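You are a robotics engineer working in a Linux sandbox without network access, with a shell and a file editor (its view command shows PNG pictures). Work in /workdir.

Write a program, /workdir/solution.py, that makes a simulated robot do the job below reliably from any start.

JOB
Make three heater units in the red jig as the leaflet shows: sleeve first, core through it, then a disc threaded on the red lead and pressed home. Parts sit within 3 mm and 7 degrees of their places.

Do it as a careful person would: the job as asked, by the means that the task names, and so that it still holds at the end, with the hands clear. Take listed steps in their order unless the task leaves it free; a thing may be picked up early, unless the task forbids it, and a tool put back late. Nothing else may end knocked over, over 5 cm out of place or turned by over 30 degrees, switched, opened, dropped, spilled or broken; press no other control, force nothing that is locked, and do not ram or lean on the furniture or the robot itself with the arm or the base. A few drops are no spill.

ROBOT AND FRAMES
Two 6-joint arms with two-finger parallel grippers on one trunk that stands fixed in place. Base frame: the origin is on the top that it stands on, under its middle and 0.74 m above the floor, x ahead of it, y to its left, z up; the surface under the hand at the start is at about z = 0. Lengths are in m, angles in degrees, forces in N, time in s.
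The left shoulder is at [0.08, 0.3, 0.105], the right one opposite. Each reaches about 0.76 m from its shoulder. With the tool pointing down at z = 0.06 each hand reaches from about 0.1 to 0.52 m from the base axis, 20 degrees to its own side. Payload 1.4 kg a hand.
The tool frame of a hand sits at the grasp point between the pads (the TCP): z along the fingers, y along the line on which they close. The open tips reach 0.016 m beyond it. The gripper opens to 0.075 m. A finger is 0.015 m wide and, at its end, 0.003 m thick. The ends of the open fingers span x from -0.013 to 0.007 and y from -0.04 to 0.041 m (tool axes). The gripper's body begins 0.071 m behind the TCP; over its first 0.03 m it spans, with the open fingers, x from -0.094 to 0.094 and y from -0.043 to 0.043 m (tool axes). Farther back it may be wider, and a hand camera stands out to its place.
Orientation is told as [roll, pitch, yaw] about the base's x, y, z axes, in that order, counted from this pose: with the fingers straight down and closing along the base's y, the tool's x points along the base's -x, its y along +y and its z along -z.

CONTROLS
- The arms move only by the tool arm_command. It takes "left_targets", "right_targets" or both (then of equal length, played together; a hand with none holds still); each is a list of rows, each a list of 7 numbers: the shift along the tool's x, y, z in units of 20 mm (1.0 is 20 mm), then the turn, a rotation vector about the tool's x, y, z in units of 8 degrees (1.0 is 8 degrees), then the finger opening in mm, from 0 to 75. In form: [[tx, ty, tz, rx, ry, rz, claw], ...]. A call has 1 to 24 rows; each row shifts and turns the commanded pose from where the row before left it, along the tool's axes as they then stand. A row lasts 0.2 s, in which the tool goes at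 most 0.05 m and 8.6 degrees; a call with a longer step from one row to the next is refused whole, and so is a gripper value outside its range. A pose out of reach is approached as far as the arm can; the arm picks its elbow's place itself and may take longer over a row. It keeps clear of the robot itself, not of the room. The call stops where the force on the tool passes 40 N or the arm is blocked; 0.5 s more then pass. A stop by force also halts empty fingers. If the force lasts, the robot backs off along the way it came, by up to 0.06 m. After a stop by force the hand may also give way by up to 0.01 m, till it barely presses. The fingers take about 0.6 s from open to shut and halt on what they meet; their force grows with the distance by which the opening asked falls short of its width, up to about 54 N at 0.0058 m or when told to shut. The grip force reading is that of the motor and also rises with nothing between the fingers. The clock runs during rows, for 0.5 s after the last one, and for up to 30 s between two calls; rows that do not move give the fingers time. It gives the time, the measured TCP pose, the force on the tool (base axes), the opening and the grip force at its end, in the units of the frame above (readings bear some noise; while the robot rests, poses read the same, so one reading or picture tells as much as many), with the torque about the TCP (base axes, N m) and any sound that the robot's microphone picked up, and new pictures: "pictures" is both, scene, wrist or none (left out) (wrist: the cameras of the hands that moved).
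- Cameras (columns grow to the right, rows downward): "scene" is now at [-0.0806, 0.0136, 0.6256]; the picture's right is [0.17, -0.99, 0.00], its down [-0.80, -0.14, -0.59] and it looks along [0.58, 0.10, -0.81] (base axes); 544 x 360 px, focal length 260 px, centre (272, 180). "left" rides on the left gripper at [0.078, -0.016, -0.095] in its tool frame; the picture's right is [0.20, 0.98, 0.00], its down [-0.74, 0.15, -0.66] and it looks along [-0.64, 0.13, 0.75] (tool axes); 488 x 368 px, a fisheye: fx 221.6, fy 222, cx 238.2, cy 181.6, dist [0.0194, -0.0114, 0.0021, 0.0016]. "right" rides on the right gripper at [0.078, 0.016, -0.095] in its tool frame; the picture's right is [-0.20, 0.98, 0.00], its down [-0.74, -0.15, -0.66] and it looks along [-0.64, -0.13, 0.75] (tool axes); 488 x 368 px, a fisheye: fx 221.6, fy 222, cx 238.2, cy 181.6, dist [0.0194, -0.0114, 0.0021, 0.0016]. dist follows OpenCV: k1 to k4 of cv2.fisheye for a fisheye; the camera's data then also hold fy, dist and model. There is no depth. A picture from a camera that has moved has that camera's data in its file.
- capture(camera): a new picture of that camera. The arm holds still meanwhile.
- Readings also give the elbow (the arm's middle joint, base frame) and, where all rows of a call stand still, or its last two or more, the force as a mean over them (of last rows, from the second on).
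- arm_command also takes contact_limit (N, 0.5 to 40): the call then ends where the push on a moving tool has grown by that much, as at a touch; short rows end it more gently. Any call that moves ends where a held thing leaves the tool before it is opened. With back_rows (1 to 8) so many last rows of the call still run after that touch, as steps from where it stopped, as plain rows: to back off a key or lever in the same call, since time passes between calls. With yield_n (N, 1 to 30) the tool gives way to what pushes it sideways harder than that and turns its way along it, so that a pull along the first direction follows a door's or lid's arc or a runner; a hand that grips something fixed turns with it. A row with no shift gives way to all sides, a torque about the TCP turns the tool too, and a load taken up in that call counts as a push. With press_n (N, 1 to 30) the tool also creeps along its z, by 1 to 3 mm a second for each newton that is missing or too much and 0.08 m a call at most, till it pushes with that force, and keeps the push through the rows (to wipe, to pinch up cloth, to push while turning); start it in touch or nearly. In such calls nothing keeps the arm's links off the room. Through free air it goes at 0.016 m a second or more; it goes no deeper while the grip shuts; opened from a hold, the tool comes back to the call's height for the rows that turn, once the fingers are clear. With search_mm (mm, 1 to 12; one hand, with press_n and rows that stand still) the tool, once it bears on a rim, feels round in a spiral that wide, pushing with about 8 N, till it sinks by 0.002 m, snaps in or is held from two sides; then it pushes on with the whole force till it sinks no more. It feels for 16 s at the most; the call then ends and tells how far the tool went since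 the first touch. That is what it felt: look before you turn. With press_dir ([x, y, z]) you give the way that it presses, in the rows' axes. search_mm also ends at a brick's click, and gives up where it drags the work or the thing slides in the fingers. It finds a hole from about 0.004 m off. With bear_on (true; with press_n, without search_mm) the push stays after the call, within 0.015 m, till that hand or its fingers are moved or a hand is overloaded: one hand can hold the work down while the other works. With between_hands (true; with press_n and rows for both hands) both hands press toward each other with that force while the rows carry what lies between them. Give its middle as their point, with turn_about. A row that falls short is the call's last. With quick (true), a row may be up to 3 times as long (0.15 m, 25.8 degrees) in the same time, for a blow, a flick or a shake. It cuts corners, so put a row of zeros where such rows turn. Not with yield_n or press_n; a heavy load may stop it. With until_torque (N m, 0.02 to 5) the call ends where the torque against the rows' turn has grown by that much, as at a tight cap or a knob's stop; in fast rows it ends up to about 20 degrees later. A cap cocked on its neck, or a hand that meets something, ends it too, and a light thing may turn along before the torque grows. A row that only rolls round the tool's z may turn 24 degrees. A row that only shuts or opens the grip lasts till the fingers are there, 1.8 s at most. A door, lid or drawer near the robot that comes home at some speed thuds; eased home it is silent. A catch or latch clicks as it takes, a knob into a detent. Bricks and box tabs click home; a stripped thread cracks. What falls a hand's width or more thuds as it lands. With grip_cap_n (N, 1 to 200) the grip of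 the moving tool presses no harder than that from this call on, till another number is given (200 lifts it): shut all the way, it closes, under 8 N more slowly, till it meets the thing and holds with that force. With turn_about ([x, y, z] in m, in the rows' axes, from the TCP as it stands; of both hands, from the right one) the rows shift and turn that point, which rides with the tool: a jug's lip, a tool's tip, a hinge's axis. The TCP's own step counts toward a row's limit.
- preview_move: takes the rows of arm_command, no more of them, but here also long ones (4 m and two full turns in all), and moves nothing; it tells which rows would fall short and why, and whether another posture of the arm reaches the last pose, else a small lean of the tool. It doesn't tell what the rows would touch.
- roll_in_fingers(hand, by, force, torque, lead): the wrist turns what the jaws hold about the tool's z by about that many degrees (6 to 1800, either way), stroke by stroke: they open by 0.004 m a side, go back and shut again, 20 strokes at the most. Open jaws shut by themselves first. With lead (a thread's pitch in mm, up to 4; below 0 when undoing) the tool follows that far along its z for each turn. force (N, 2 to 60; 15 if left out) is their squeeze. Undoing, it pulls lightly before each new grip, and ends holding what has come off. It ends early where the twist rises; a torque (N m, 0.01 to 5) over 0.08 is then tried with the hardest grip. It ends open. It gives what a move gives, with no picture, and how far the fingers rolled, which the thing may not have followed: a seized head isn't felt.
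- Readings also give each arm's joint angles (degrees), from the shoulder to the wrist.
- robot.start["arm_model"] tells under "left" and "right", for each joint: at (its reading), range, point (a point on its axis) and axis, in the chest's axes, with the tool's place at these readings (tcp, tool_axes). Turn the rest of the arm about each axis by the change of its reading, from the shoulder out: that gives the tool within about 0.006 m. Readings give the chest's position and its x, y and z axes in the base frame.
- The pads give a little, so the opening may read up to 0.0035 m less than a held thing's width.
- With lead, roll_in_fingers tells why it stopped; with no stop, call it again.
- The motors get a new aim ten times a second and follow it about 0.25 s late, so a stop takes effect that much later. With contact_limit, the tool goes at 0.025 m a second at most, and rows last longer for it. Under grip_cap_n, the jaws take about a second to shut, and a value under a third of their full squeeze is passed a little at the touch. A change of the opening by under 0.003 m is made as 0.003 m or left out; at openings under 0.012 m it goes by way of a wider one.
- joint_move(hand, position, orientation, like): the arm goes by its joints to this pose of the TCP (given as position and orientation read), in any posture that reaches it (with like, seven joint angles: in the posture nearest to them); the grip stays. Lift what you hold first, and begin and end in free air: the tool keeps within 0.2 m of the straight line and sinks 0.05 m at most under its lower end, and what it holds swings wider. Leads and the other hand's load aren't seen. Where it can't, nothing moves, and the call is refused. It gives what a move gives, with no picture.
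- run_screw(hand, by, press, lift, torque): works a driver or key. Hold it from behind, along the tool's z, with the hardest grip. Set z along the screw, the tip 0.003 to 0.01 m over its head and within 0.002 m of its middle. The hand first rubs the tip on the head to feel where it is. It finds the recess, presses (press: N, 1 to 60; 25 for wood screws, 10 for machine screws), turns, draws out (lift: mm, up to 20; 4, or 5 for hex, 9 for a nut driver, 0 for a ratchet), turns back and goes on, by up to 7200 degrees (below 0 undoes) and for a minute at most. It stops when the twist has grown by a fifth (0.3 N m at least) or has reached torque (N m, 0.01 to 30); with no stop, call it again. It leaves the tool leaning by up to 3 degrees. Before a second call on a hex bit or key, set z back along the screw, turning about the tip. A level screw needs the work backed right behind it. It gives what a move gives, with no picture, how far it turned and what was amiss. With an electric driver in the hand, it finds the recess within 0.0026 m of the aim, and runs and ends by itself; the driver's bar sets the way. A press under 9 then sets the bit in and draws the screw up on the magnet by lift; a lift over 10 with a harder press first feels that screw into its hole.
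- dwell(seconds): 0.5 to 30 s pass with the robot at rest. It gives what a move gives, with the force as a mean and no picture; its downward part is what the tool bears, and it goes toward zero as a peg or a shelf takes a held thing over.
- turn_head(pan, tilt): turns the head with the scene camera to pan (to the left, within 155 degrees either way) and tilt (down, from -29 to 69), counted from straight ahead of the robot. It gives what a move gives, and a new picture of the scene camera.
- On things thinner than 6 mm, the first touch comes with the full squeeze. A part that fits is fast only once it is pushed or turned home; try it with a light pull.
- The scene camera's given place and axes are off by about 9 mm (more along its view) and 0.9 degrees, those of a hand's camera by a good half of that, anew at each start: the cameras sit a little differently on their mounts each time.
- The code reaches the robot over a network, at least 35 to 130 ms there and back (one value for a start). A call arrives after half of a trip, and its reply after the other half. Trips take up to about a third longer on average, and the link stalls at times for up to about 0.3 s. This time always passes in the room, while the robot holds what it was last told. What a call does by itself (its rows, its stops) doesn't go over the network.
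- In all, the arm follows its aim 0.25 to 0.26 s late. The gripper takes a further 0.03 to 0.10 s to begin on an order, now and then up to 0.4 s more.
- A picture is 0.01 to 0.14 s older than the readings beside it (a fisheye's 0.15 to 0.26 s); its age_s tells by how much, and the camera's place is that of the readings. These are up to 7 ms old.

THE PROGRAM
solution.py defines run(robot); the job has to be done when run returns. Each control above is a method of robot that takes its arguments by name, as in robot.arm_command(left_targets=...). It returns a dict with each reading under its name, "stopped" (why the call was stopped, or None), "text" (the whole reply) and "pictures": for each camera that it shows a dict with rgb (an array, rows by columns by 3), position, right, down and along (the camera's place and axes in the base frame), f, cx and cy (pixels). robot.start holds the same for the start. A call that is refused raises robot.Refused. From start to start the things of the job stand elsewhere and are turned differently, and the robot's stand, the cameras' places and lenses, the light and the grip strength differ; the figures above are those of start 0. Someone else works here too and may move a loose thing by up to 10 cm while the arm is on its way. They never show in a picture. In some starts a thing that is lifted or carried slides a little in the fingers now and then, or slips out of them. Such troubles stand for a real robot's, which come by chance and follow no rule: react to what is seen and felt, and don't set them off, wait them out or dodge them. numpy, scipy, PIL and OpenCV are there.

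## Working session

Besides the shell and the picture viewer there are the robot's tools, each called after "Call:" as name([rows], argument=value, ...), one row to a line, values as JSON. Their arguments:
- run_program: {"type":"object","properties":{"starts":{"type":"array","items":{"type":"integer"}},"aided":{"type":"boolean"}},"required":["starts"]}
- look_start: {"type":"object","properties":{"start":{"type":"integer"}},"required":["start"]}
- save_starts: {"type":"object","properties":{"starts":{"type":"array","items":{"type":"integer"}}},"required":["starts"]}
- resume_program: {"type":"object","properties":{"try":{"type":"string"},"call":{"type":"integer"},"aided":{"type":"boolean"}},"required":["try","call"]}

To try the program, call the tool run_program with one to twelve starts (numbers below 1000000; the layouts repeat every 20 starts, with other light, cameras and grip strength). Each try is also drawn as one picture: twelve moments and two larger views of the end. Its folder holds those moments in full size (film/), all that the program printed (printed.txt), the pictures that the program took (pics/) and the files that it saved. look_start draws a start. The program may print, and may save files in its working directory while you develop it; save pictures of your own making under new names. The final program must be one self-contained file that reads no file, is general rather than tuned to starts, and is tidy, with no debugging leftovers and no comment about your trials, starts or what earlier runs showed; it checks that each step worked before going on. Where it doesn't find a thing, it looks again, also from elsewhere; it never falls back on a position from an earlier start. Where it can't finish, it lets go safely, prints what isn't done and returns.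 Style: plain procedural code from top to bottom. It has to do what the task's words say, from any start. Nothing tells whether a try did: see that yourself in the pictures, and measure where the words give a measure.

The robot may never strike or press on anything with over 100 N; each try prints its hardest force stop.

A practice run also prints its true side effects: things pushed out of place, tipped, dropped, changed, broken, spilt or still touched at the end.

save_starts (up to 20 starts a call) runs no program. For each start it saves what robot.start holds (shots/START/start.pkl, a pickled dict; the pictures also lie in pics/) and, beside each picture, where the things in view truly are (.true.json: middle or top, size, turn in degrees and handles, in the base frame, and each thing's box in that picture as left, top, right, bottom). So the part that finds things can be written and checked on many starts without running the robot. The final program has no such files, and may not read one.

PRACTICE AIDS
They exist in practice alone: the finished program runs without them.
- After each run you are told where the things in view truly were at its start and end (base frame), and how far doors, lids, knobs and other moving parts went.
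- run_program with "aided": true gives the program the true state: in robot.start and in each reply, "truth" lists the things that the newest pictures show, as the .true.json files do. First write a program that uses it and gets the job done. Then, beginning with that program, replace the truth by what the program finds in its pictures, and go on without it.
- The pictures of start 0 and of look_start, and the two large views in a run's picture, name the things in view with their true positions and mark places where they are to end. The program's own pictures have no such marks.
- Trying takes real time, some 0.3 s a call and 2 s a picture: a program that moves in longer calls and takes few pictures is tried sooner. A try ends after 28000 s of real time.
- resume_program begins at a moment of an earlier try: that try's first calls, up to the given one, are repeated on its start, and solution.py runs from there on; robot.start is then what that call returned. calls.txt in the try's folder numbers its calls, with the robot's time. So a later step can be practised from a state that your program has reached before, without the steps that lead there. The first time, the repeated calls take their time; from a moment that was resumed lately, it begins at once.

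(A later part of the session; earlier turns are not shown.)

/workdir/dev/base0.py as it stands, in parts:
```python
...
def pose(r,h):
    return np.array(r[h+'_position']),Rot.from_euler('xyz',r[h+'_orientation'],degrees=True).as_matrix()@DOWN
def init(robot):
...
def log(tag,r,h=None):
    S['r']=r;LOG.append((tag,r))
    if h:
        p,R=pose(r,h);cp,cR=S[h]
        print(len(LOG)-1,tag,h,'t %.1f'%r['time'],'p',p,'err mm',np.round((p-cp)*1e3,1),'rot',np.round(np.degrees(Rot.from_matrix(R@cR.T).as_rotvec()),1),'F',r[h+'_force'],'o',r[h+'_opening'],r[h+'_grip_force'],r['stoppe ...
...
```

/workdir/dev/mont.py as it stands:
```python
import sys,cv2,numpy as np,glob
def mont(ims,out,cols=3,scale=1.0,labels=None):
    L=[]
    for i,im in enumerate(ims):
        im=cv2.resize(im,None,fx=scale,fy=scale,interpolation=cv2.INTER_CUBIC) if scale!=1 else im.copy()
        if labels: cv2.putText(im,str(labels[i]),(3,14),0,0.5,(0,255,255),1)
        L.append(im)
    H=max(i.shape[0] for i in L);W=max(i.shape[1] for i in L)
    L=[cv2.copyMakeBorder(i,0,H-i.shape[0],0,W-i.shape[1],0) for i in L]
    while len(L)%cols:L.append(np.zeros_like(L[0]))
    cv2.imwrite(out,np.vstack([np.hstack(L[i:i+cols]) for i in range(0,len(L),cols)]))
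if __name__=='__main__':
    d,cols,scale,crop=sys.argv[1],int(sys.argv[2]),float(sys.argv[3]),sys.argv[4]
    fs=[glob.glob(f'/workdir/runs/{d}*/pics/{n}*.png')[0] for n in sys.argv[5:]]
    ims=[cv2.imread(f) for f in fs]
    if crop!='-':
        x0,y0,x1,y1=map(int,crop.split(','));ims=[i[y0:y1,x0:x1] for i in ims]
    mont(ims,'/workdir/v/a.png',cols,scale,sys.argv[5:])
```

Call:
run_program(starts=[0], aided=true)

```text
start 0: the program ran to its end; ended at 98 s after 51 calls; force stops 1, the hardest at 43 N; side effects: none; picture: runs/004_start0/film.png
truly, at the start (base frame, m): large sleeve middle [0.334, -0.19, 0.019], turned -123.0 degrees; large core middle [0.476, -0.094, 0.047], turned -120.0 degrees; large sleeve middle [0.306, -0.234, 0.019], turned -123.0 degrees; large core middle [0.454, -0.141, 0.047], turned -111.0 degrees; large sleeve middle [0.278, -0.278, 0.019], turned -123.0 degrees; large core middle [0.435, -0.189, 0.047], turned -102.0 degrees; large disc middle [0.296, 0.24, 0.008], turned -66.0 degrees; large disc middle [0.356, 0.204, 0.008], turned -66.0 degrees; large disc middle [0.385, 0.27, 0.008], turned -66.0 degrees; shallow disc tray middle [0.348, 0.234, 0.008], turned -64.0 degrees; sleeve holder middle [0.306, -0.234, 0.008], turned -123.0 degrees; core holder middle [0.455, -0.142, 0.013], turned -113.0 degrees; small carton middle [0.697, 0.4, 0.05], turned -86.0 degrees; leaflet middle [0.64, -0.07, 0.133], turned -95.0 degrees; small carton middle [0.707, -0.42, 0.04], turned -93.0 degrees
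truly, at the end (base frame, m): large sleeve middle [0.334, -0.19, 0.019], turned -123.0 degrees; large core middle [0.476, -0.094, 0.047], turned -120.0 degrees; large sleeve middle [0.306, -0.234, 0.019], turned -123.0 degrees; large core middle [0.454, -0.141, 0.047], turned -111.0 degrees; large sleeve middle [0.278, -0.278, 0.019], turned -123.0 degrees; large core middle [0.435, -0.189, 0.047], turned -102.0 degrees; large disc middle [0.296, 0.24, 0.008], turned -66.0 degrees; sleeve holder middle [0.306, -0.234, 0.008], turned -123.0 degrees; core holder middle [0.455, -0.142, 0.013], turned -113.0 degrees; shallow disc tray middle [0.349, 0.234, 0.008], turned -64.0 degrees; leaflet middle [0.64, -0.07, 0.133], turned -95.0 degrees; small carton middle [0.707, -0.42, 0.04], turned -93.0 degrees
o left t 63.4 p [0.3602 0.3309 0.1497] err mm [ 0.2  0.9 -0.3] rot [ 0.2  0.1 -0.2] F [0.0, -0.6, 0.5] o 0.0251 0.1 
34 go left t 65.3 p [0.3605 0.3296 0.1498] err mm [ 0.5 -0.4 -0.2] rot [ 0.2  0.1 -0.3] F [0.1, 0.8, -0.7] o 0.0119 0.1 
35 go left t 67.3 p [0.3602 0.3306 0.1498] err mm [ 0.2  0.6 -0.2] rot [ 0.2  0.1 -0.1] F [0.5, 0.2, -0.4] o 0.0 41.6 
36 go left t 69.5 p [0.3603 0.3303 0.1498] err mm [ 0.3  0.3 -0.2] rot [ 0.2  0.1 -0.2] F [-0.6, -0.1, 0.1] o 0.0751 0.1 
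37 go left t 71.5 p [0.3656 0.2569 0.0281] err mm [-1.2  0.9 -0. ] rot [ 0.2 -0.  -0.1] F [-1.1, 0.0, -0.6] o 0.0751 0.0 
38 go left t 73.1 p [0.3735 0.2566 0.0168] err mm [-12.2   0.6  12.6] rot [ 0.1  1.6 -0.2] F [-1.3, 0.7, 4.8] o 0.0751 0.0 stopped in row 4 (left hand): the force on the tool passed its limit at 43 N (the readings are from after the stop); the commanded pose is now the measured one
39 go left t 74.5 p [0.3633 0.2568 0.0309] err mm [-12.2   0.8  13.1] rot [ 0.   1.7 -0.3] F [0.9, 0.2, 0.3] o 0.0751 0.1 
40 go left t 76.5 p [0.3221 0.1012 0.1549] err mm [-7.9  1.2 14.9] rot [ 0.2  1.5 -0.1] F [-1.0, 1.2, -0.7] o 0.0751 0.0 
41 go left t 78.4 p [ 0.3093 -0.0091  0.0843] err mm [-10.7   0.9  14.3] rot [ 0.3  1.6 -0. ] F [-0.2, 0.8, -0.8] o 0.0751 0.1 
42 go left t 80.0 p [ 0.3095 -0.0085  0.0847] err mm [-10.5   1.5  14.7] rot [0.  1.5 0.3] F [0.1, 1.1, 0.5] o 0.0751 0.1 
43 go left t 81.8 p [ 0.3087 -0.0095  0.0845] err mm [-11.3   0.5  14.5] rot [0.3 1.7 0.3] F [-0.6, 1.0, -0.4] o 0.0751 0.1 
44 go left t 83.5 p [ 0.3091 -0.0084  0.0843] err mm [-10.9   1.6  14.3] rot [0.2 1.7 0.2] F [0.1, -1.6, 0.3] o 0.0751 0.0 
45 go left t 86.7 p [ 0.3088 -0.0097  0.0835] err mm [-11.2   0.3  13.5] rot [ 0.1  2.1 -0.2] F [-0.3, -0.7, 0.0] o 0.0751 0.1 
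46 go left t 88.3 p [ 0.3089 -0.0091  0.0842] err mm [-11.1   0.9  14.2] rot [0.2 1.8 0.2] F [0.5, -0.1, -0.9] o 0.0751 0.0 
47 go left t 90.0 p [ 0.3094 -0.0087  0.0846] err mm [-10.6   1.3  14.6] rot [0.3 1.7 0.1] F [-0.3, 1.2, 0.2] o 0.0751 0.0 
48 go left t 91.8 p [ 0.3096 -0.0086  0.0844] err mm [-10.4   1.4  14.4] rot [0.2 1.6 0.4] F [0.1, 0.3, 0.2] o 0.0751 0.1 
49 go left t 93.6 p [ 0.3105 -0.0095  0.1344] err mm [-9.5  0.5 14.4] rot [-0.2  1.7 -0.1] F [-0.3, 0.4, -0.8] o 0.0751 0.0 
50 go left t 95.4 p [ 0.3111 -0.0092  0.1356] err mm [-8.9  0.8 15.6] rot [-0.   1.9 -0.3] F [-0.4, 1.9, -0.3] o 0.0751 0.2 
51 go left t 97.5 p [ 0.3111 -0.0089  0.1351] err mm [-8.9  1.1 15.1] rot [0.  1.7 0. ] F [0.6, -0.5, 1.3] o 0.0751 0.0
```

```bash
cd /workdir/dev; cat > lg.py <<'EOF'
import pickle,glob,numpy as np,cv2
from mont import mont
def load(n):
    return pickle.load(open(sorted(glob.glob(f'/workdir/runs/{n}*/log.pkl'))[0],'rb'))
def bgr(p): return np.ascontiguousarray(p['rgb'][:,:,::-1])
EOF
python3 - <<'EOF'
from lg import *
L=load('004')
idx=[8,9,12,13,27,37]
ims=[bgr(list(L[i][1]['pictures'].values())[0])[0:260,110:370] for i in idx]
mont(ims,'/workdir/v/a.png',3,2.4,idx)
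EOF
```

```text
(no output)
```

View /workdir/v/a.png

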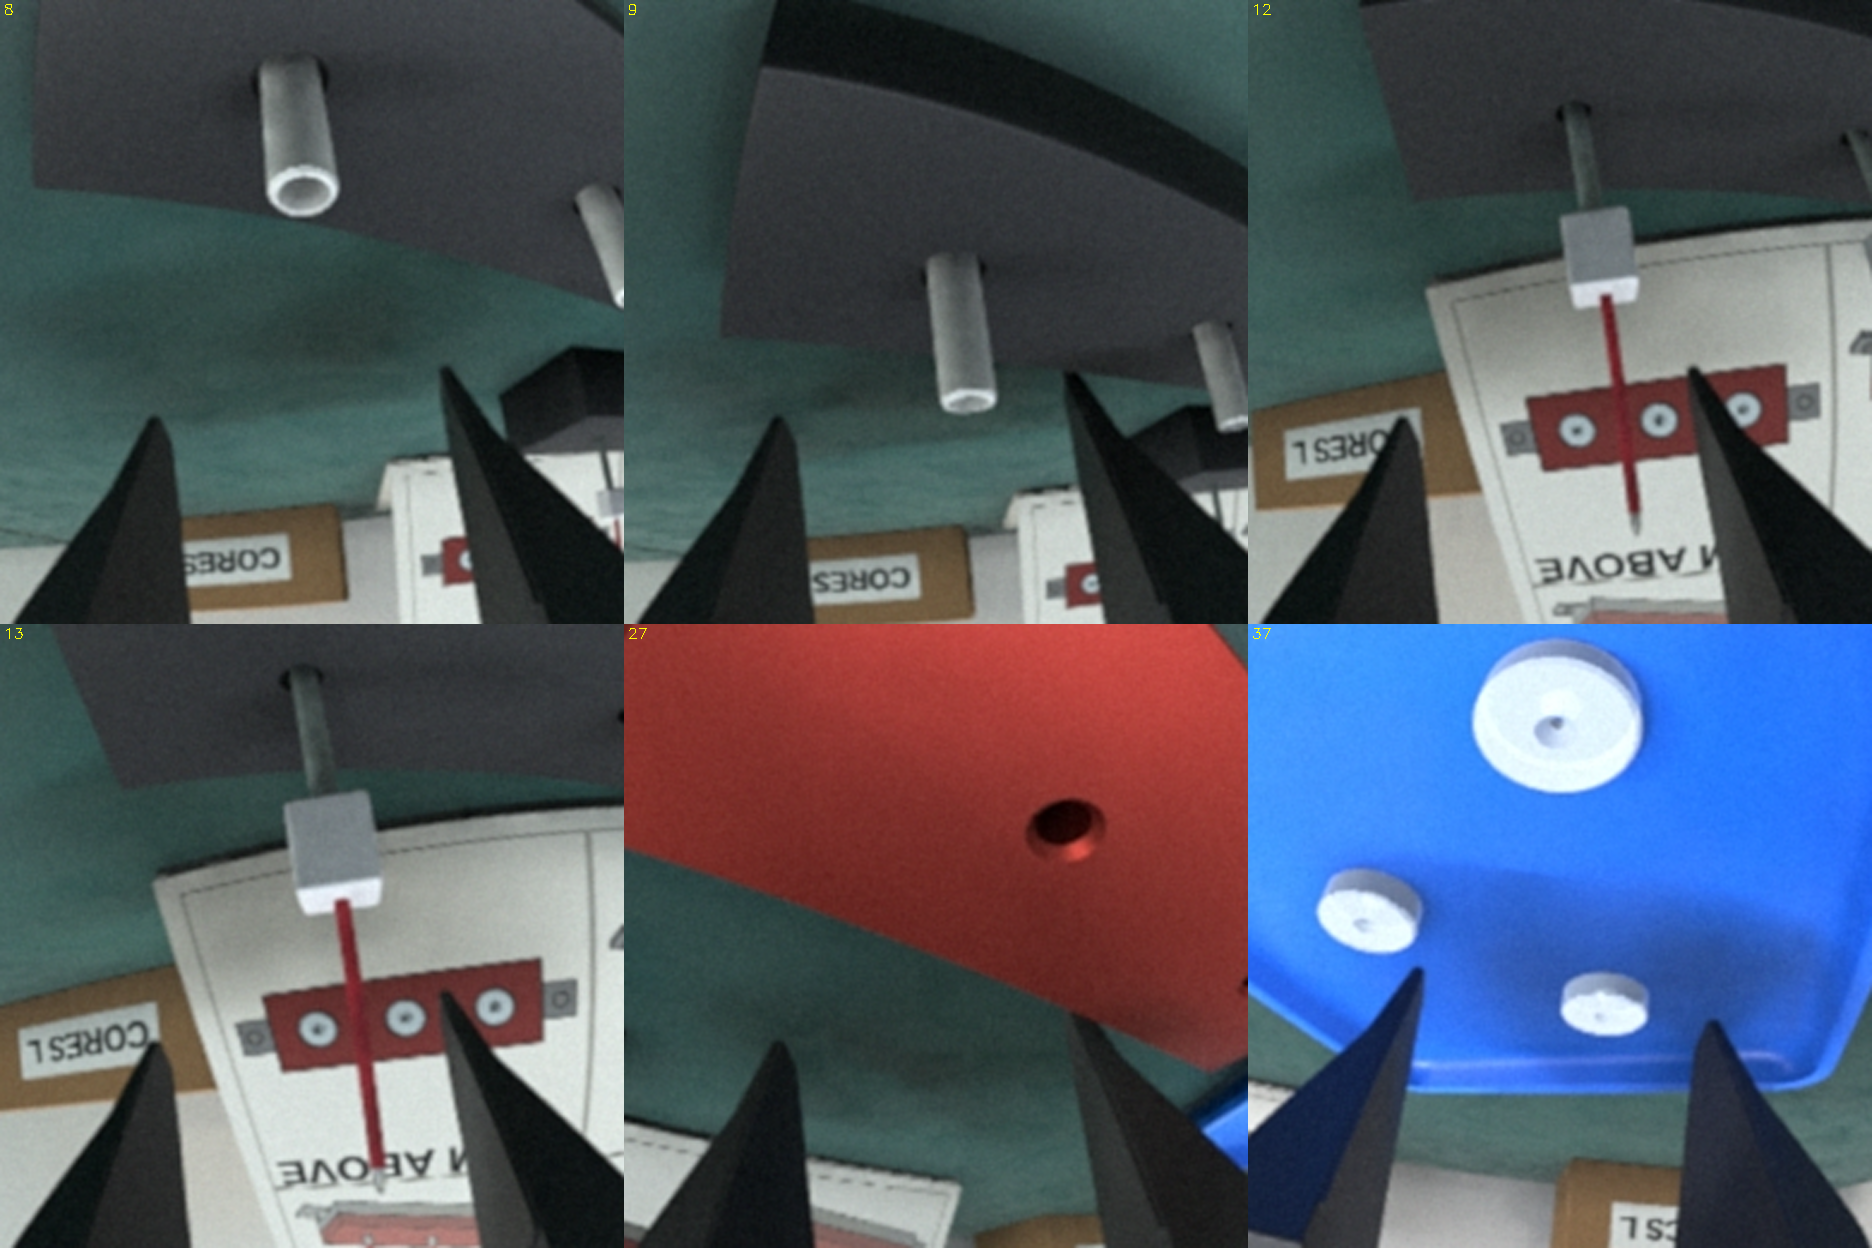

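```bash
cd /workdir/dev; python3 - <<'EOF'
from lg import *
L=load('004')
idx=[1,3,5,31,33,35]
ims=[(255*(bgr(list(L[i][1]['pictures'].values())[0])[130:368,80:420]/255.)**0.6).astype(np.uint8) for i in idx]
mont(ims,'/workdir/v/a.png',3,1.9,idx)
EOF
```

```text
(no output)
```

View /workdir/v/a.png

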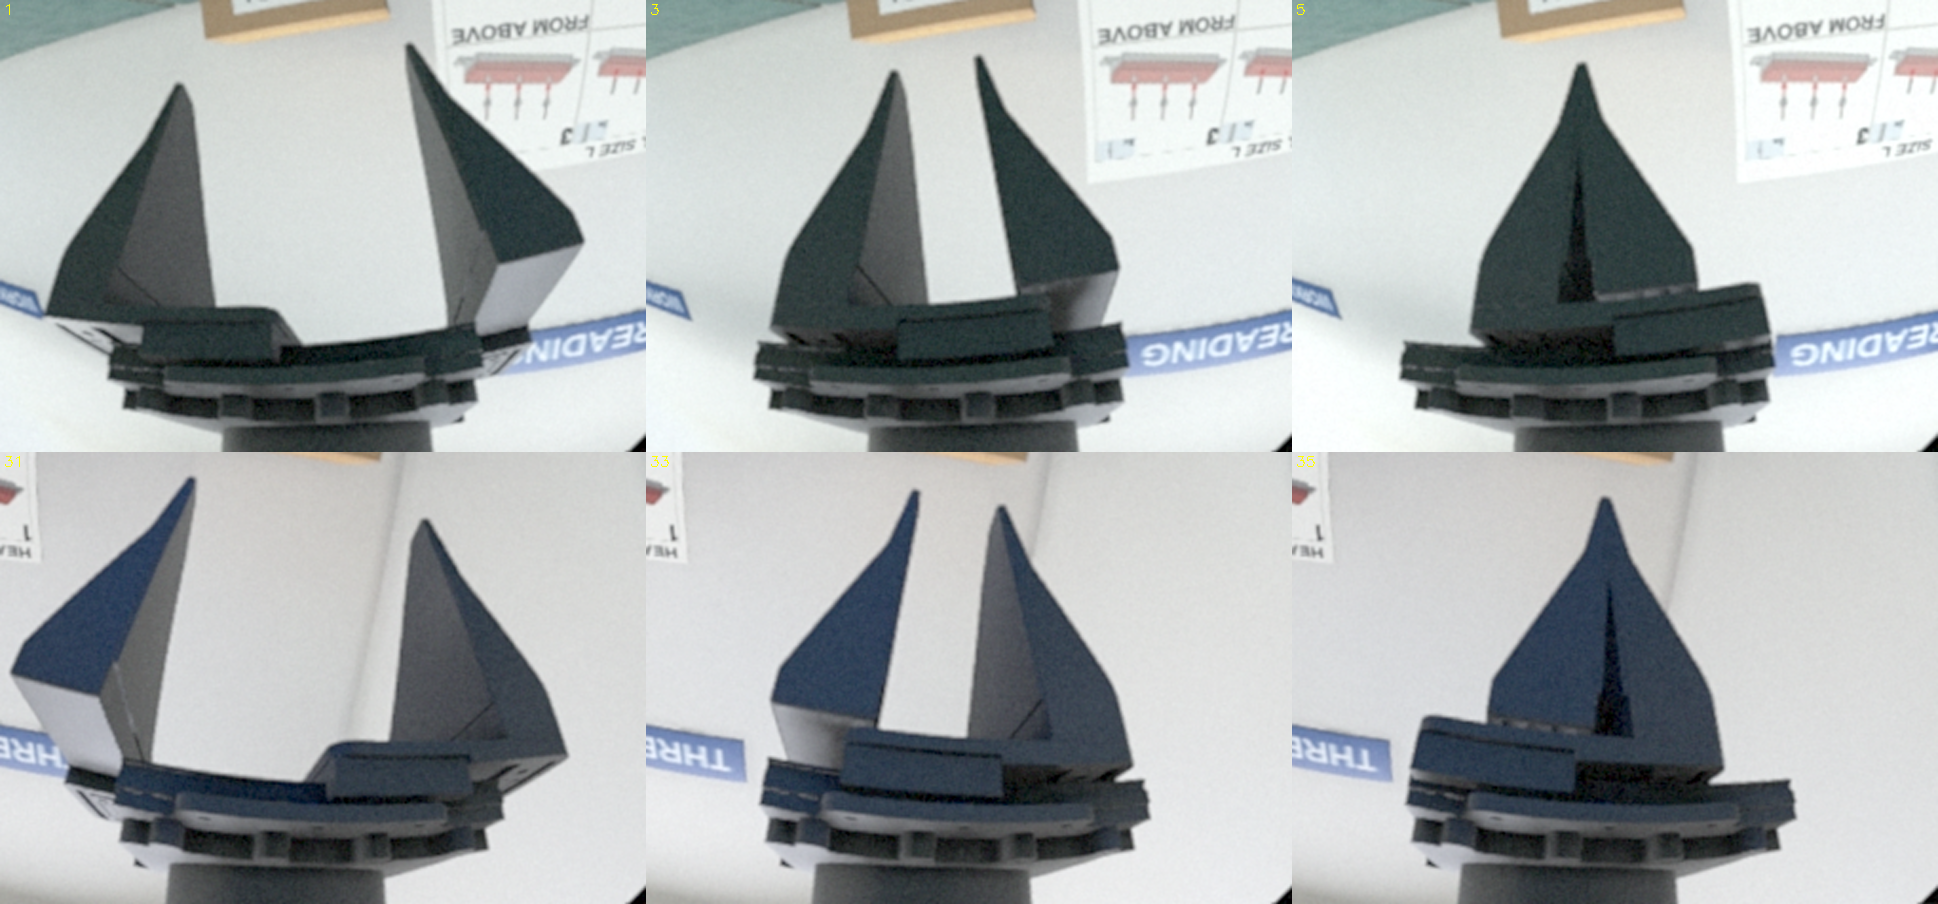

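```bash
cd /workdir/dev; cat > vis0.py <<'EOF'
import numpy as np, cv2
from scipy.spatial.transform import Rotation as Rot
from scipy import ndimage as ndi
np.set_printoptions(precision=4,suppress=True,linewidth=200)
DOWN=np.diag([-1.,1.,-1.])
def frame(R=None,p=None):
    T=np.eye(4)
    if R is not None:T[:3,:3]=R
    if p is not None:T[:3,3]=p
    return T
def inv(T): return frame(T[:3,:3].T,-T[:3,:3].T@T[:3,3])
def app(T,P): return np.asarray(P)@T[:3,:3].T+T[:3,3]
def twist(x): return frame(Rot.from_rotvec(x[3:6]).as_matrix(),x[:3])
def untwist(T): return np.r_[T[:3,3],Rot.from_matrix(T[:3,:3]).as_rotvec()]
def rz(d): return Rot.from_euler('z',d,degrees=True).as_matrix()
def camT(p): return frame(Rot.from_matrix(np.c_[p['right'],p['down'],p['along']]).as_matrix(),p['position'])
def toolT(r,h): return frame(Rot.from_euler('xyz',r[h+'_orientation'],degrees=True).as_matrix()@DOWN,r[h+'_position'])
def project(p,P):
    P=np.asarray(P)
    if 'dist' not in p: return P[...,:2]/np.maximum(P[...,2:],1e-3)*p['f']+[p['cx'],p['cy']]
    r=np.hypot(P[...,0],P[...,1])+1e-12;t=np.arctan2(r,P[...,2]);k=p['dist'];t2=t*t
    s=t*(1+t2*(k[0]+t2*(k[1]+t2*(k[2]+t2*k[3]))))/r
    return P[...,:2]*s[...,None]*[p['f'],p['fy']]+[p['cx'],p['cy']]
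def ray(p,uv):
    uv=np.asarray(uv,float)
    if 'dist' not in p:
        d=np.concatenate([(uv-[p['cx'],p['cy']])/p['f'],np.ones(uv.shape[:-1]+(1,))],-1);return d/np.linalg.norm(d,axis=-1,keepdims=True)
    xy=(uv-[p['cx'],p['cy']])/[p['f'],p['fy']];td=np.linalg.norm(xy,axis=-1)+1e-12;t=td.copy();k=p['dist']
    for _ in range(6):
        t2=t*t;t=td/(1+t2*(k[0]+t2*(k[1]+t2*(k[2]+t2*k[3]))))
    return np.concatenate([xy*(np.sin(t)/td)[...,None],np.cos(t)[...,None]],-1)
def sample(img,uv):
    return cv2.remap(img,uv[...,0].astype(np.float32),uv[...,1].astype(np.float32),cv2.INTER_CUBIC,borderMode=cv2.BORDER_REPLICATE)
def edges(img,uv,nrm,reach,sign=0):
    s=np.arange(-reach-2,reach+2.01,0.5);tan=nrm[:,::-1]*[1,-1]
    prof=sum(sample(img,uv[:,None]+s[None,:,None]*nrm[:,None]+a*tan[:,None]) for a in (-1,0,1))/3
    g=ndi.gaussian_filter1d(prof,1.4,axis=1,order=1)*2
    g=np.linalg.norm(g,axis=2) if g.ndim==3 else (np.abs(g) if np.isscalar(sign) and sign==0 else g*np.reshape(sign,(-1,1)))
    g=g[:,3:-3];s=s[3:-3]
    peak=(g[:,1:-1]>=g[:,:-2])&(g[:,1:-1]>g[:,2:])
    k=np.argmax(np.where(peak,g[:,1:-1],0)*np.exp(-0.5*(s[1:-1]/reach)**2),1)+1;i=np.arange(len(uv))
    a,b,c=g[i,k-1],g[i,k],g[i,k+1]
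    return s[k]+0.25*(a-c)/np.minimum(a-2*b+c,-1e-6)*peak[i,k-1],b*peak[i,k-1]
def ortho(p,C,z,x0,x1,y0,y1,res,img=None):
    X,Y=np.meshgrid(np.arange(x0,x1,res),np.arange(y0,y1,res),indexing='ij')
    uv=project(p,app(inv(C),np.stack([X,Y,np.full_like(X,z)],-1))).astype(np.float32)
    return cv2.remap(p['rgb'] if img is None else img,uv[...,0],uv[...,1],cv2.INTER_LINEAR)
EOF
python3 - <<'EOF'
from vis0 import *
from lg import *
L=load('004')
ims=[]
idx=[15,16,17,18,19,20,21,22,23,24,25,26]
for i in idx:
    p=list(L[i][1]['pictures'].values())[0]
    o=ortho(p,camT(p),0.03,0.26,0.40,-0.14,0.11,0.0006)
    ims.append(np.ascontiguousarray(o[::-1,::-1,::-1]))
mont(ims,'/workdir/v/a.png',4,1,idx)
EOF
```

```text
Traceback (most recent call last):
  File "<stdin>", line 7, in <module>
IndexError: list index out of range
```

View /workdir/v/a.png

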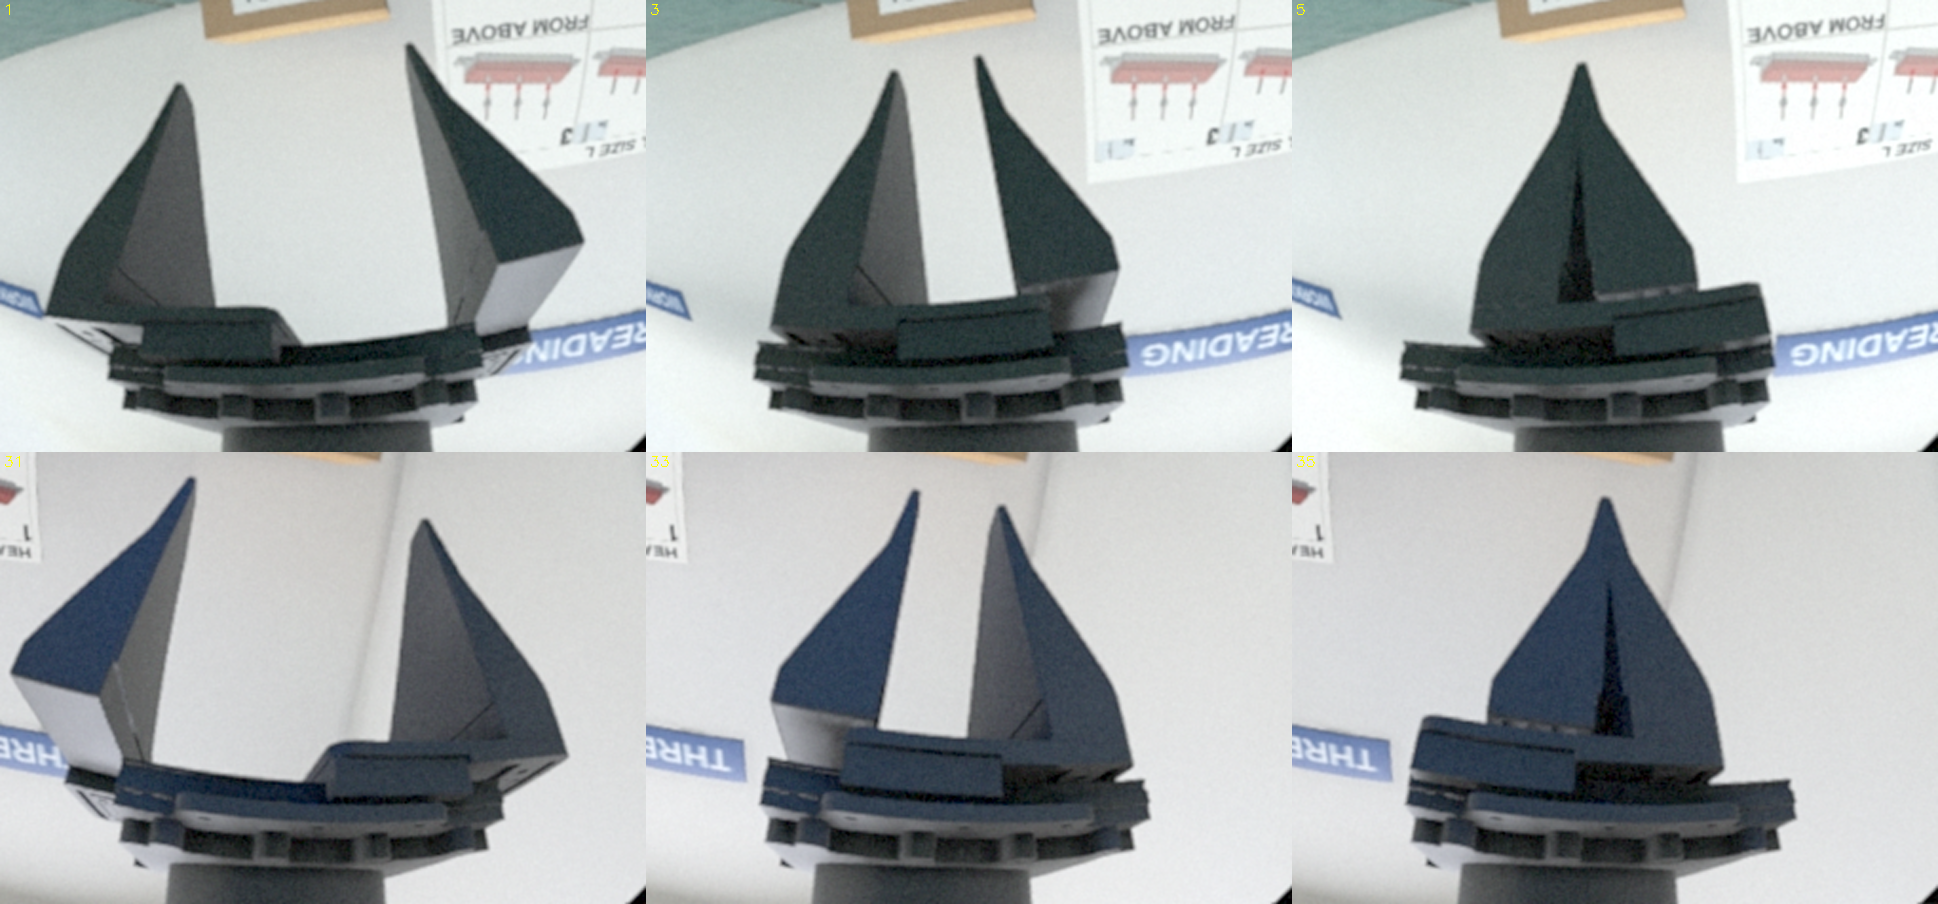

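```bash
cd /workdir/dev; python3 - <<'EOF'
from vis0 import *
from lg import *
L=load('004')
ims=[]
idx=[16,17,18,19,20,22,24,26,41,44,46,49]
for i in idx:
    p=list(L[i][1]['pictures'].values())[0]
    o=ortho(p,camT(p),0.03,0.26,0.40,-0.14,0.11,0.0008)
    ims.append(np.ascontiguousarray(o[::-1,::-1,::-1]))
mont(ims,'/workdir/v/a.png',4,1,idx)
EOF
```

```text
(no output)
```

View /workdir/v/a.png

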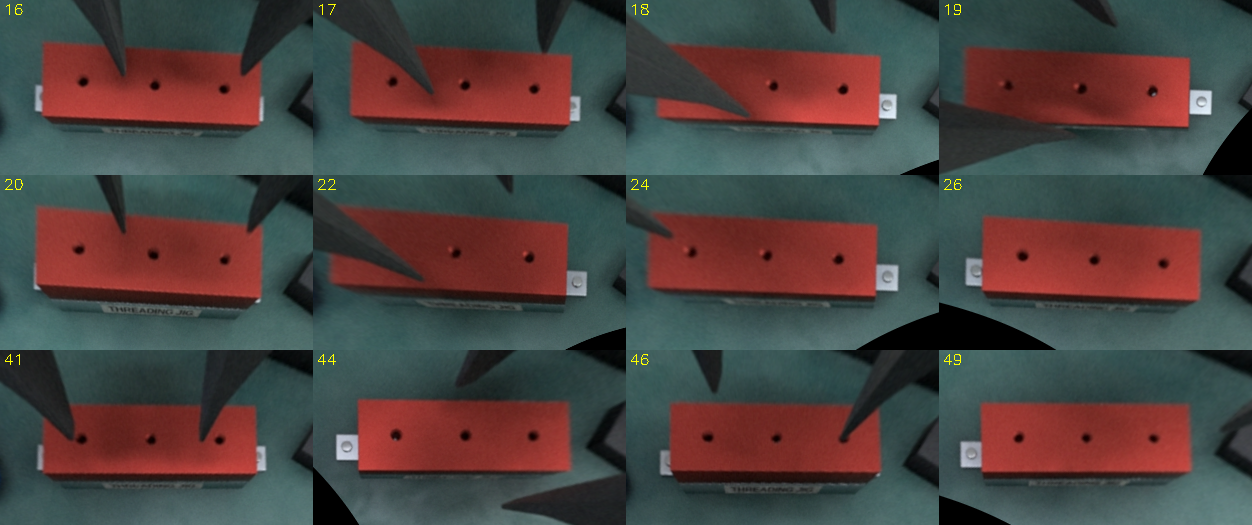

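```bash
cd /workdir/dev; cat > fing.py <<'EOF'
from vis0 import *
from lg import *
from scipy.optimize import least_squares
L=load('004')
def item(r,h): 
    p=r['pictures'][h]; return dict(p=p,M0=inv(toolT(r,h))@camT(p),o=r[h+'_opening'],h=h)
a,b=item(L[1][1],'right'),item(L[3][1],'right')
print(a['M0'],item(L[31][1],'left')['M0'])
obs={'tip':[(a,-1,179,83),(a,1,409,43),(b,-1,248,70),(b,1,332,56)],'fk':[(a,-1,192,105),(b,-1,258,88),(a,1,408,66)],'ok':[(a,1,447,100),(b,-1,231,118),(b,1,358,110),(a,-1,155,122)],'kn':[(a,-1,67,245),(a,1,573,210),(b,-1,143,252),(b,1,465,237)],'fe':[(a,-1,214,305),(b,-1,282,300),(a,1,446,315)]}
def res(x):
    out=[]
    for k,(n,os_) in enumerate(obs.items()):
        for it,s,u,v in os_:
            P=x[3+3*k:6+3*k].copy();P[1]=s*(P[1]+it['o']/2)
            out+=list(project(it['p'],app(inv(it['M0']),P-x[:3]))-[u/1.9+80,v/1.9+130])
    return np.r_[out,x[0]*1e3,x[2]*1e3]
x=least_squares(res,np.r_[0,0,0,[0,0,0.01]*5]).x
print(x.reshape(-1,3)*1e3,np.abs(res(x)).max())
EOF
python3 fing.py
```

```text
[[-0.2031 -0.7391 -0.6423  0.078 ]
 [ 0.9792 -0.1526 -0.134   0.0169]
 [ 0.001  -0.6561  0.7547 -0.0945]
 [ 0.      0.      0.      1.    ]] [[ 0.2022 -0.7391 -0.6425  0.0777]
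 [ 0.9793  0.1537  0.1313 -0.0159]
 [ 0.0017 -0.6558  0.7549 -0.0946]
 [ 0.      0.      0.      1.    ]]
[[  0.       2.1071  -0.    ]
 [  2.6704   0.4898  11.4266]
 [ -5.9183  -0.634   11.063 ]
 [ -2.4968   6.2055  -6.3963]
 [ -4.115   25.9746 -49.2414]
 [-51.1068   0.1701 -46.2028]] 11.058906023146506
```

```bash
cd /workdir/dev; cat > fing.py <<'EOF'
from vis0 import *
from lg import *
from scipy.optimize import least_squares
from scipy.sparse import lil_matrix
L=load('004')
def item(r,h,g): 
    p=r['pictures'][h]; M=inv(toolT(r,h))@camT(p)
    return dict(p=p,o=r[h+'_opening'],h=h,g=g,img=cv2.GaussianBlur(np.sqrt(p['rgb'].astype(np.float32).mean(2)),(0,0),0.5),M=M)
items=[item(L[i][1],'right',0) for i in (1,2,3,4,5)]+[item(L[i][1],'left',1) for i in (31,32,33,34,35)]
for i in range(1,20):
    s=pickle.load(open(f'../shots/{i}/start.pkl','rb'))
    items+=[item(s,'right',2*i),item(s,'left',2*i+1)]
M0={h:np.mean([it['M'] for it in items if it['h']==h],0) for h in('left','right')}
for h in M0: M0[h][:3,:3]=Rot.from_matrix(M0[h][:3,:3]).as_matrix()
print(M0)
V=np.array([[2.7,1.5,11.4],[-2.5,6.2,-6.4],[-4,26,-49],[2.7,0,11.4],[-5.9,0,11],[-40,0,-30]])*1e-3
SEG=[(0,1,8,1),(1,2,14,1),(3,4,4,-1),(4,5,14,-1)]
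def pts(V,it,x):
    M=M0[it['h']]@frame(Rot.from_rotvec(x[3:]).as_matrix());M[:3,3]+=x[:3];Mi=inv(M)
    A=[];B=[];Sg=[]
    for s in(-1,1):
        W=V.copy();W[:,1]=s*(W[:,1]+it['o']/2)
        for i,j,n,sg in SEG:
            if sg<0 and (it['o']<0.02 or (it['o']<0.045 and s*M0[it['h']][1,3]>0)):continue
            t=np.linspace(0.15,0.85,n)[:,None];A.append(W[i]+t*(W[j]-W[i]));B.append(W[i]+(t+0.01)*(W[j]-W[i]));Sg+=[sg*s]*n
    a=project(it['p'],app(Mi,np.vstack(A)));b=project(it['p'],app(Mi,np.vstack(B)))
    t=b-a;t/=np.linalg.norm(t,axis=1)[:,None];n=t[:,::-1]*[1,-1]*np.array(Sg)[:,None]
    tips=[];tn=[]
    for s in(-1,1):
        if it['o']<0.005: continue
        W=V.copy();W[:,1]=s*(W[:,1]+it['o']/2)
        u=project(it['p'],app(Mi,np.array([(W[0]+W[3])/2,W[1],W[4]*0.7+W[5]*0.3])))
        d=u[0]-(u[1]+u[2])/2;tips.append(u[0]);tn.append(d/np.linalg.norm(d))
    if tips: a=np.vstack([a,tips]);n=np.vstack([n,tn])
    return a,n
X=np.zeros((40,6));X[0,1]=0.002
def coarse(it):
    best=None
    gx=cv2.Sobel(cv2.GaussianBlur(it['img'],(0,0),1.5),cv2.CV_32F,1,0);gy=cv2.Sobel(cv2.GaussianBlur(it['img'],(0,0),1.5),cv2.CV_32F,0,1)
    for d in np.mgrid[-8:9:1.6,-8:9:1.6,-8:9:2].reshape(3,-1).T*1e-3:
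        a,n=pts(V,it,np.r_[d,0,0,0]);i=np.round(a).astype(int)
        sc=np.clip(gx[i[:,1],i[:,0]]*n[:,0]+gy[i[:,1],i[:,0]]*n[:,1],-3,3).sum()
        if best is None or sc>best[0]:best=(sc,d)
    return best[1]
def solve(use,reach,V,X):
    obs=[]
    for it in use:
        a,n=pts(V,it,X[it['g']]);d,st=edges(it['img'],a,n,reach,1);w=(st>0.25)*1.;
        if it['o']>0.005: w[-2:]*=3
        obs.append((a+d[:,None]*n,n,w))
    G=sorted(set(it['g'] for it in use))
    def res(z):
        VV=z[:18].reshape(6,3);out=[]
        for it,(q,n,w) in zip(use,obs):
            k=G.index(it['g']);a,_=pts(VV,it,z[18+6*k:24+6*k]);out.append(((a-q)*n).sum(1)*w)
        return np.concatenate(out+[(z[:18]-V.ravel())*100,(z[18:].reshape(-1,6)/[.003,.003,.003,.005,.005,.005]*0.3).ravel()])
    z0=np.r_[V.ravel(),X[G].ravel()]
    sp=lil_matrix((len(res(z0)),len(z0)));r0=0
    for it,o in zip(use,obs):
        k=G.index(it['g']);sp[r0:r0+len(o[0]),:18]=1;sp[r0:r0+len(o[0]),18+6*k:24+6*k]=1;r0+=len(o[0])
    for i in range(len(z0)):sp[r0+i,i]=1
    from scipy.optimize._numdiff import approx_derivative
    z=z0.copy()
    for k in range(5):
        r=res(z);Jm=approx_derivative(res,z,method='2-point',abs_step=1e-7,sparsity=sp).toarray()
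        w=1/(1+(r/(0.15*reach))**2);w[r0:]=1
        z-=np.linalg.solve(Jm.T@(Jm*w[:,None]),Jm.T@(w*r))
    X=X.copy();X[G]=z[18:].reshape(-1,6);r=res(z)[:r0]
    print(reach,'median',np.median(np.abs(r)),'90%',np.percentile(np.abs(r),90))
    return z[:18].reshape(6,3),X
X[1,:3]=coarse(items[5])
for reach in (10,8,5,3,2): V,X=solve(items[:10],reach,V,X)
print(V*1e3,X[:2]*1e3)
for it in items[10:]: X[it['g'],:3]=coarse(it)
for reach in (5,3,2,2): V,X=solve(items,reach,V,X)
print(V*1e3);print('mean',X.mean(0)*1e3,'std',X.std(0)*1e3,'max',np.abs(X).max(0)*1e3)
pickle.dump((V,X,M0),open('fing.pkl','wb'))
ims=[]
for it in [items[k] for k in (0,2,5,10,13,20)]:
    a,n=pts(V,it,X[it['g']]);im=cv2.resize(bgr(it['p']),None,fx=2,fy=2)
    for u in a:cv2.circle(im,tuple(np.round(u*2+0.5).astype(int)),1,(0,0,255),-1)
    ims.append(im[260:600,200:780])
mont(ims,'/workdir/v/a.png',3)
EOF
time python3 fing.py
```

```text
{'left': array([[ 0.2028, -0.7387, -0.6428,  0.0778],
       [ 0.9792,  0.1531,  0.133 , -0.0161],
       [ 0.0002, -0.6564,  0.7544, -0.0949],
       [ 0.    ,  0.    ,  0.    ,  1.    ]]), 'right': array([[-0.2029, -0.7388, -0.6427,  0.0779],
       [ 0.9792, -0.1527, -0.1336,  0.0163],
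       [ 0.0006, -0.6564,  0.7544, -0.0946],
       [ 0.    ,  0.    ,  0.    ,  1.    ]])}
10 median 0.29671731860602535 90% 0.9490268032390211
8 median 0.23889094473768707 90% 1.0986750666565208
5 median 0.16482845963773546 90% 1.3589365462473084
3 median 0.12560431868217653 90% 1.662473719037492
2 median 0.10032287923513121 90% 1.6118666534592945
[[  2.2125   3.2797  12.2542]
 [  2.4214   7.3089 -10.9836]
 [  2.0686  26.3897 -56.1038]
 [  4.3758   0.9577  17.1531]
 [ -9.4482  -0.2549  15.0783]
 [-45.5552   1.7902 -24.6672]] [[ 2.5364  2.5835  0.2439  4.0367  9.667   2.7825]
 [-2.5785 -2.9379 -0.7946 -1.9925  0.4196 -3.1814]]
5 median 0.12373142102549925 90% 0.45182980215272195
3 median 0.1145813127704374 90% 0.4605004957227264
2 median 0.097190920702112 90% 0.4137283259288374
2 median 0.09047673644677137 90% 0.3992293643839221
[[  6.2479   4.8188   3.4082]
 [  6.1646   7.3743 -10.876 ]
 [  5.7803  27.0207 -57.3284]
 [ 12.5178   1.2073  18.6068]
 [ -6.3552  -0.3246  14.717 ]
 [-42.5213   1.8445 -25.0859]]
mean [-0.0544  0.0263  0.1129 -0.0326  3.5836  0.4269] std [4.628  3.872  4.4079 3.5279 4.3126 4.5922] max [ 8.9849  7.7631 10.488   8.9737 18.5478  8.9844]
real	0m20.349s
user	0m22.307s
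sys	0m0.304s
```

View /workdir/v/a.png

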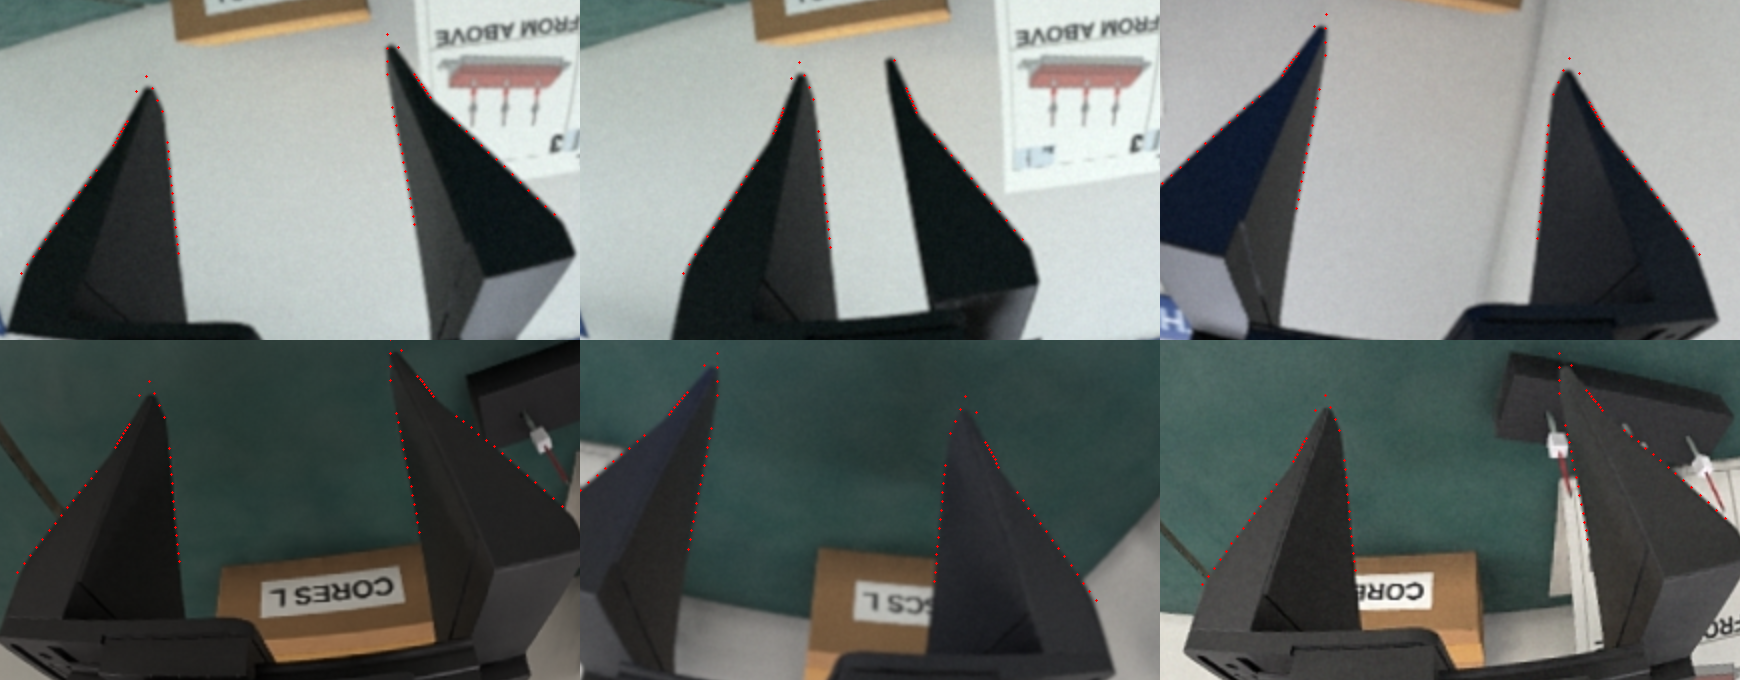

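```bash
cd /workdir/dev; python3 - <<'EOF'
s=open('fing.py').read()
s=s.replace("V=np.array([[2.7,1.5,11.4],[-2.5,6.2,-6.4],[-4,26,-49],[2.7,0,11.4],[-5.9,0,11],[-40,0,-30]])*1e-3","V=np.array([[6.2,2.6,13],[6.2,7.3,-10.5],[5.8,26,-55],[6,1,14.5],[-6.4,-0.3,14.7],[-42.5,1.8,-25]])*1e-3")
s=s.replace("SEG=[(0,1,8,1),(1,2,14,1),(3,4,4,-1),(4,5,14,-1)]","SEG=[(0,1,8,1),(1,2,14,1),(4,5,14,-1)]")
s=s.replace("(W[0]+W[3])/2","W[3]")
s=s.replace("X[0,1]=0.002","X[0,:3]=coarse0=(0.004,0.002,0.0)")
s=s.replace("(z[:18]-V.ravel())*100","(z[:18]-V.ravel())*PW")
s=s.replace("def solve(","PW=np.full((6,3),100.);PW[[0,1,2,4,5],2]=1e5;PW[3,1]=1e5\ndef solve(")
s=s.replace("X[1,:3]=coarse(items[5])\nfor reach in (10,8,5,3,2): V,X=solve(items[:10],reach,V,X)","X[1,:3]=coarse(items[5]);X[0,:3]=coarse(items[0])")
s=s.replace("(5,3,2,2)","(5,4,3,2,2,2)")
s=s.replace("pickle.dump((V","print(np.round(X[:12]*1e3,1))\npickle.dump((V")
open('fing.py','w').write(s)
EOF
python3 fing.py | tail -32
```

```text
{'left': array([[ 0.2028, -0.7387, -0.6428,  0.0778],
       [ 0.9792,  0.1531,  0.133 , -0.0161],
       [ 0.0002, -0.6564,  0.7544, -0.0949],
       [ 0.    ,  0.    ,  0.    ,  1.    ]]), 'right': array([[-0.2029, -0.7388, -0.6427,  0.0779],
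       [ 0.9792, -0.1527, -0.1336,  0.0163],
       [ 0.0006, -0.6564,  0.7544, -0.0946],
       [ 0.    ,  0.    ,  0.    ,  1.    ]])}
[[  6.2   2.6  13. ]
 [  6.2   7.3 -10.5]
 [  5.8  26.  -55. ]
 [  6.    1.   14.5]
 [ -6.4  -0.3  14.7]
 [-42.5   1.8 -25. ]] [[ 4.8  3.2  0.   0.   0.   0. ]
 [ 0.  -3.2 -2.   0.   0.   0. ]]Traceback (most recent call last):
  File "/workdir/dev/fing.py", line 75, in <module>
    for reach in (5,4,3,2,2,2): V,X=solve(items,reach,V,X)
                                    ~~~~~^^^^^^^^^^^^^^^^^
  File "/workdir/dev/fing.py", line 59, in solve
    sp=lil_matrix((len(res(z0)),len(z0)));r0=0
                       ~~~^^^^
  File "/workdir/dev/fing.py", line 57, in res
    return np.concatenate(out+[(z[:18]-V.ravel())*PW,(z[18:].reshape(-1,6)/[.003,.003,.003,.005,.005,.005]*0.3).ravel()])
                               ~~~~~~~~~~~~~~~~~~^~~
ValueError: operands could not be broadcast together with shapes (18,) (6,3) 
```

```bash
cd /workdir/dev; sed -i 's/V.ravel())\*PW/V.ravel())*PW.ravel()/' fing.py; python3 fing.py | tail -26
```

```text
 [ 0.  -3.2 -2.   0.   0.   0. ]]
5 median 0.11725246224138228 90% 0.3990316894905611
4 median 0.1132496643205797 90% 0.39264118345515076
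3 median 0.10746282032329332 90% 0.3794128796760903
2 median 0.10054165473288708 90% 0.3681150047285769
2 median 0.09778440724939867 90% 0.36308492904495243
2 median 0.09502658360613117 90% 0.36624469193159676
[[  6.7247   3.1435  13.    ]
 [  6.5843   7.3699 -10.5003]
 [  6.3143  26.0905 -55.    ]
 [  6.2325   1.0005  16.2733]
 [ -5.9154  -0.419   14.7   ]
 [-42.4397   1.9125 -25.    ]]
mean [ 0.0046 -0.2484  0.989   0.1021  3.4139  0.4858] std [5.0427 3.8449 4.5079 3.6457 4.1869 4.9087] max [10.3048  8.2448 10.7341 10.5125 19.1845  9.6497]
[[ 6.4  2.5  0.7  7.9  9.4  2.2]
 [ 1.8 -2.9 -0.3 -4.1 -0.  -2.8]
 [-1.5  1.  -4.9 -1.   2.5 -1.1]
 [ 1.7  6.8 -1.6  3.   3.6  3.3]
 [ 2.1  1.3 -5.1  2.7 -3.2  4.4]
 [ 1.3  5.5  1.3  1.6  1.5 -1.6]
 [-2.2  3.2  5.5 -2.8  5.3  1. ]
 [-1.5  1.8 -4.3  1.2  7.9 -1.2]
 [ 3.3  5.  -2.4  3.  19.2  5.4]
 [-2.6 -0.9  1.4 -4.5 -2.6  8.1]
 [-1.9  0.   6.1 -0.1  0.9 -6.1]
 [ 7.3 -2.9 -1.8  0.4 -1.5 -2. ]]
```

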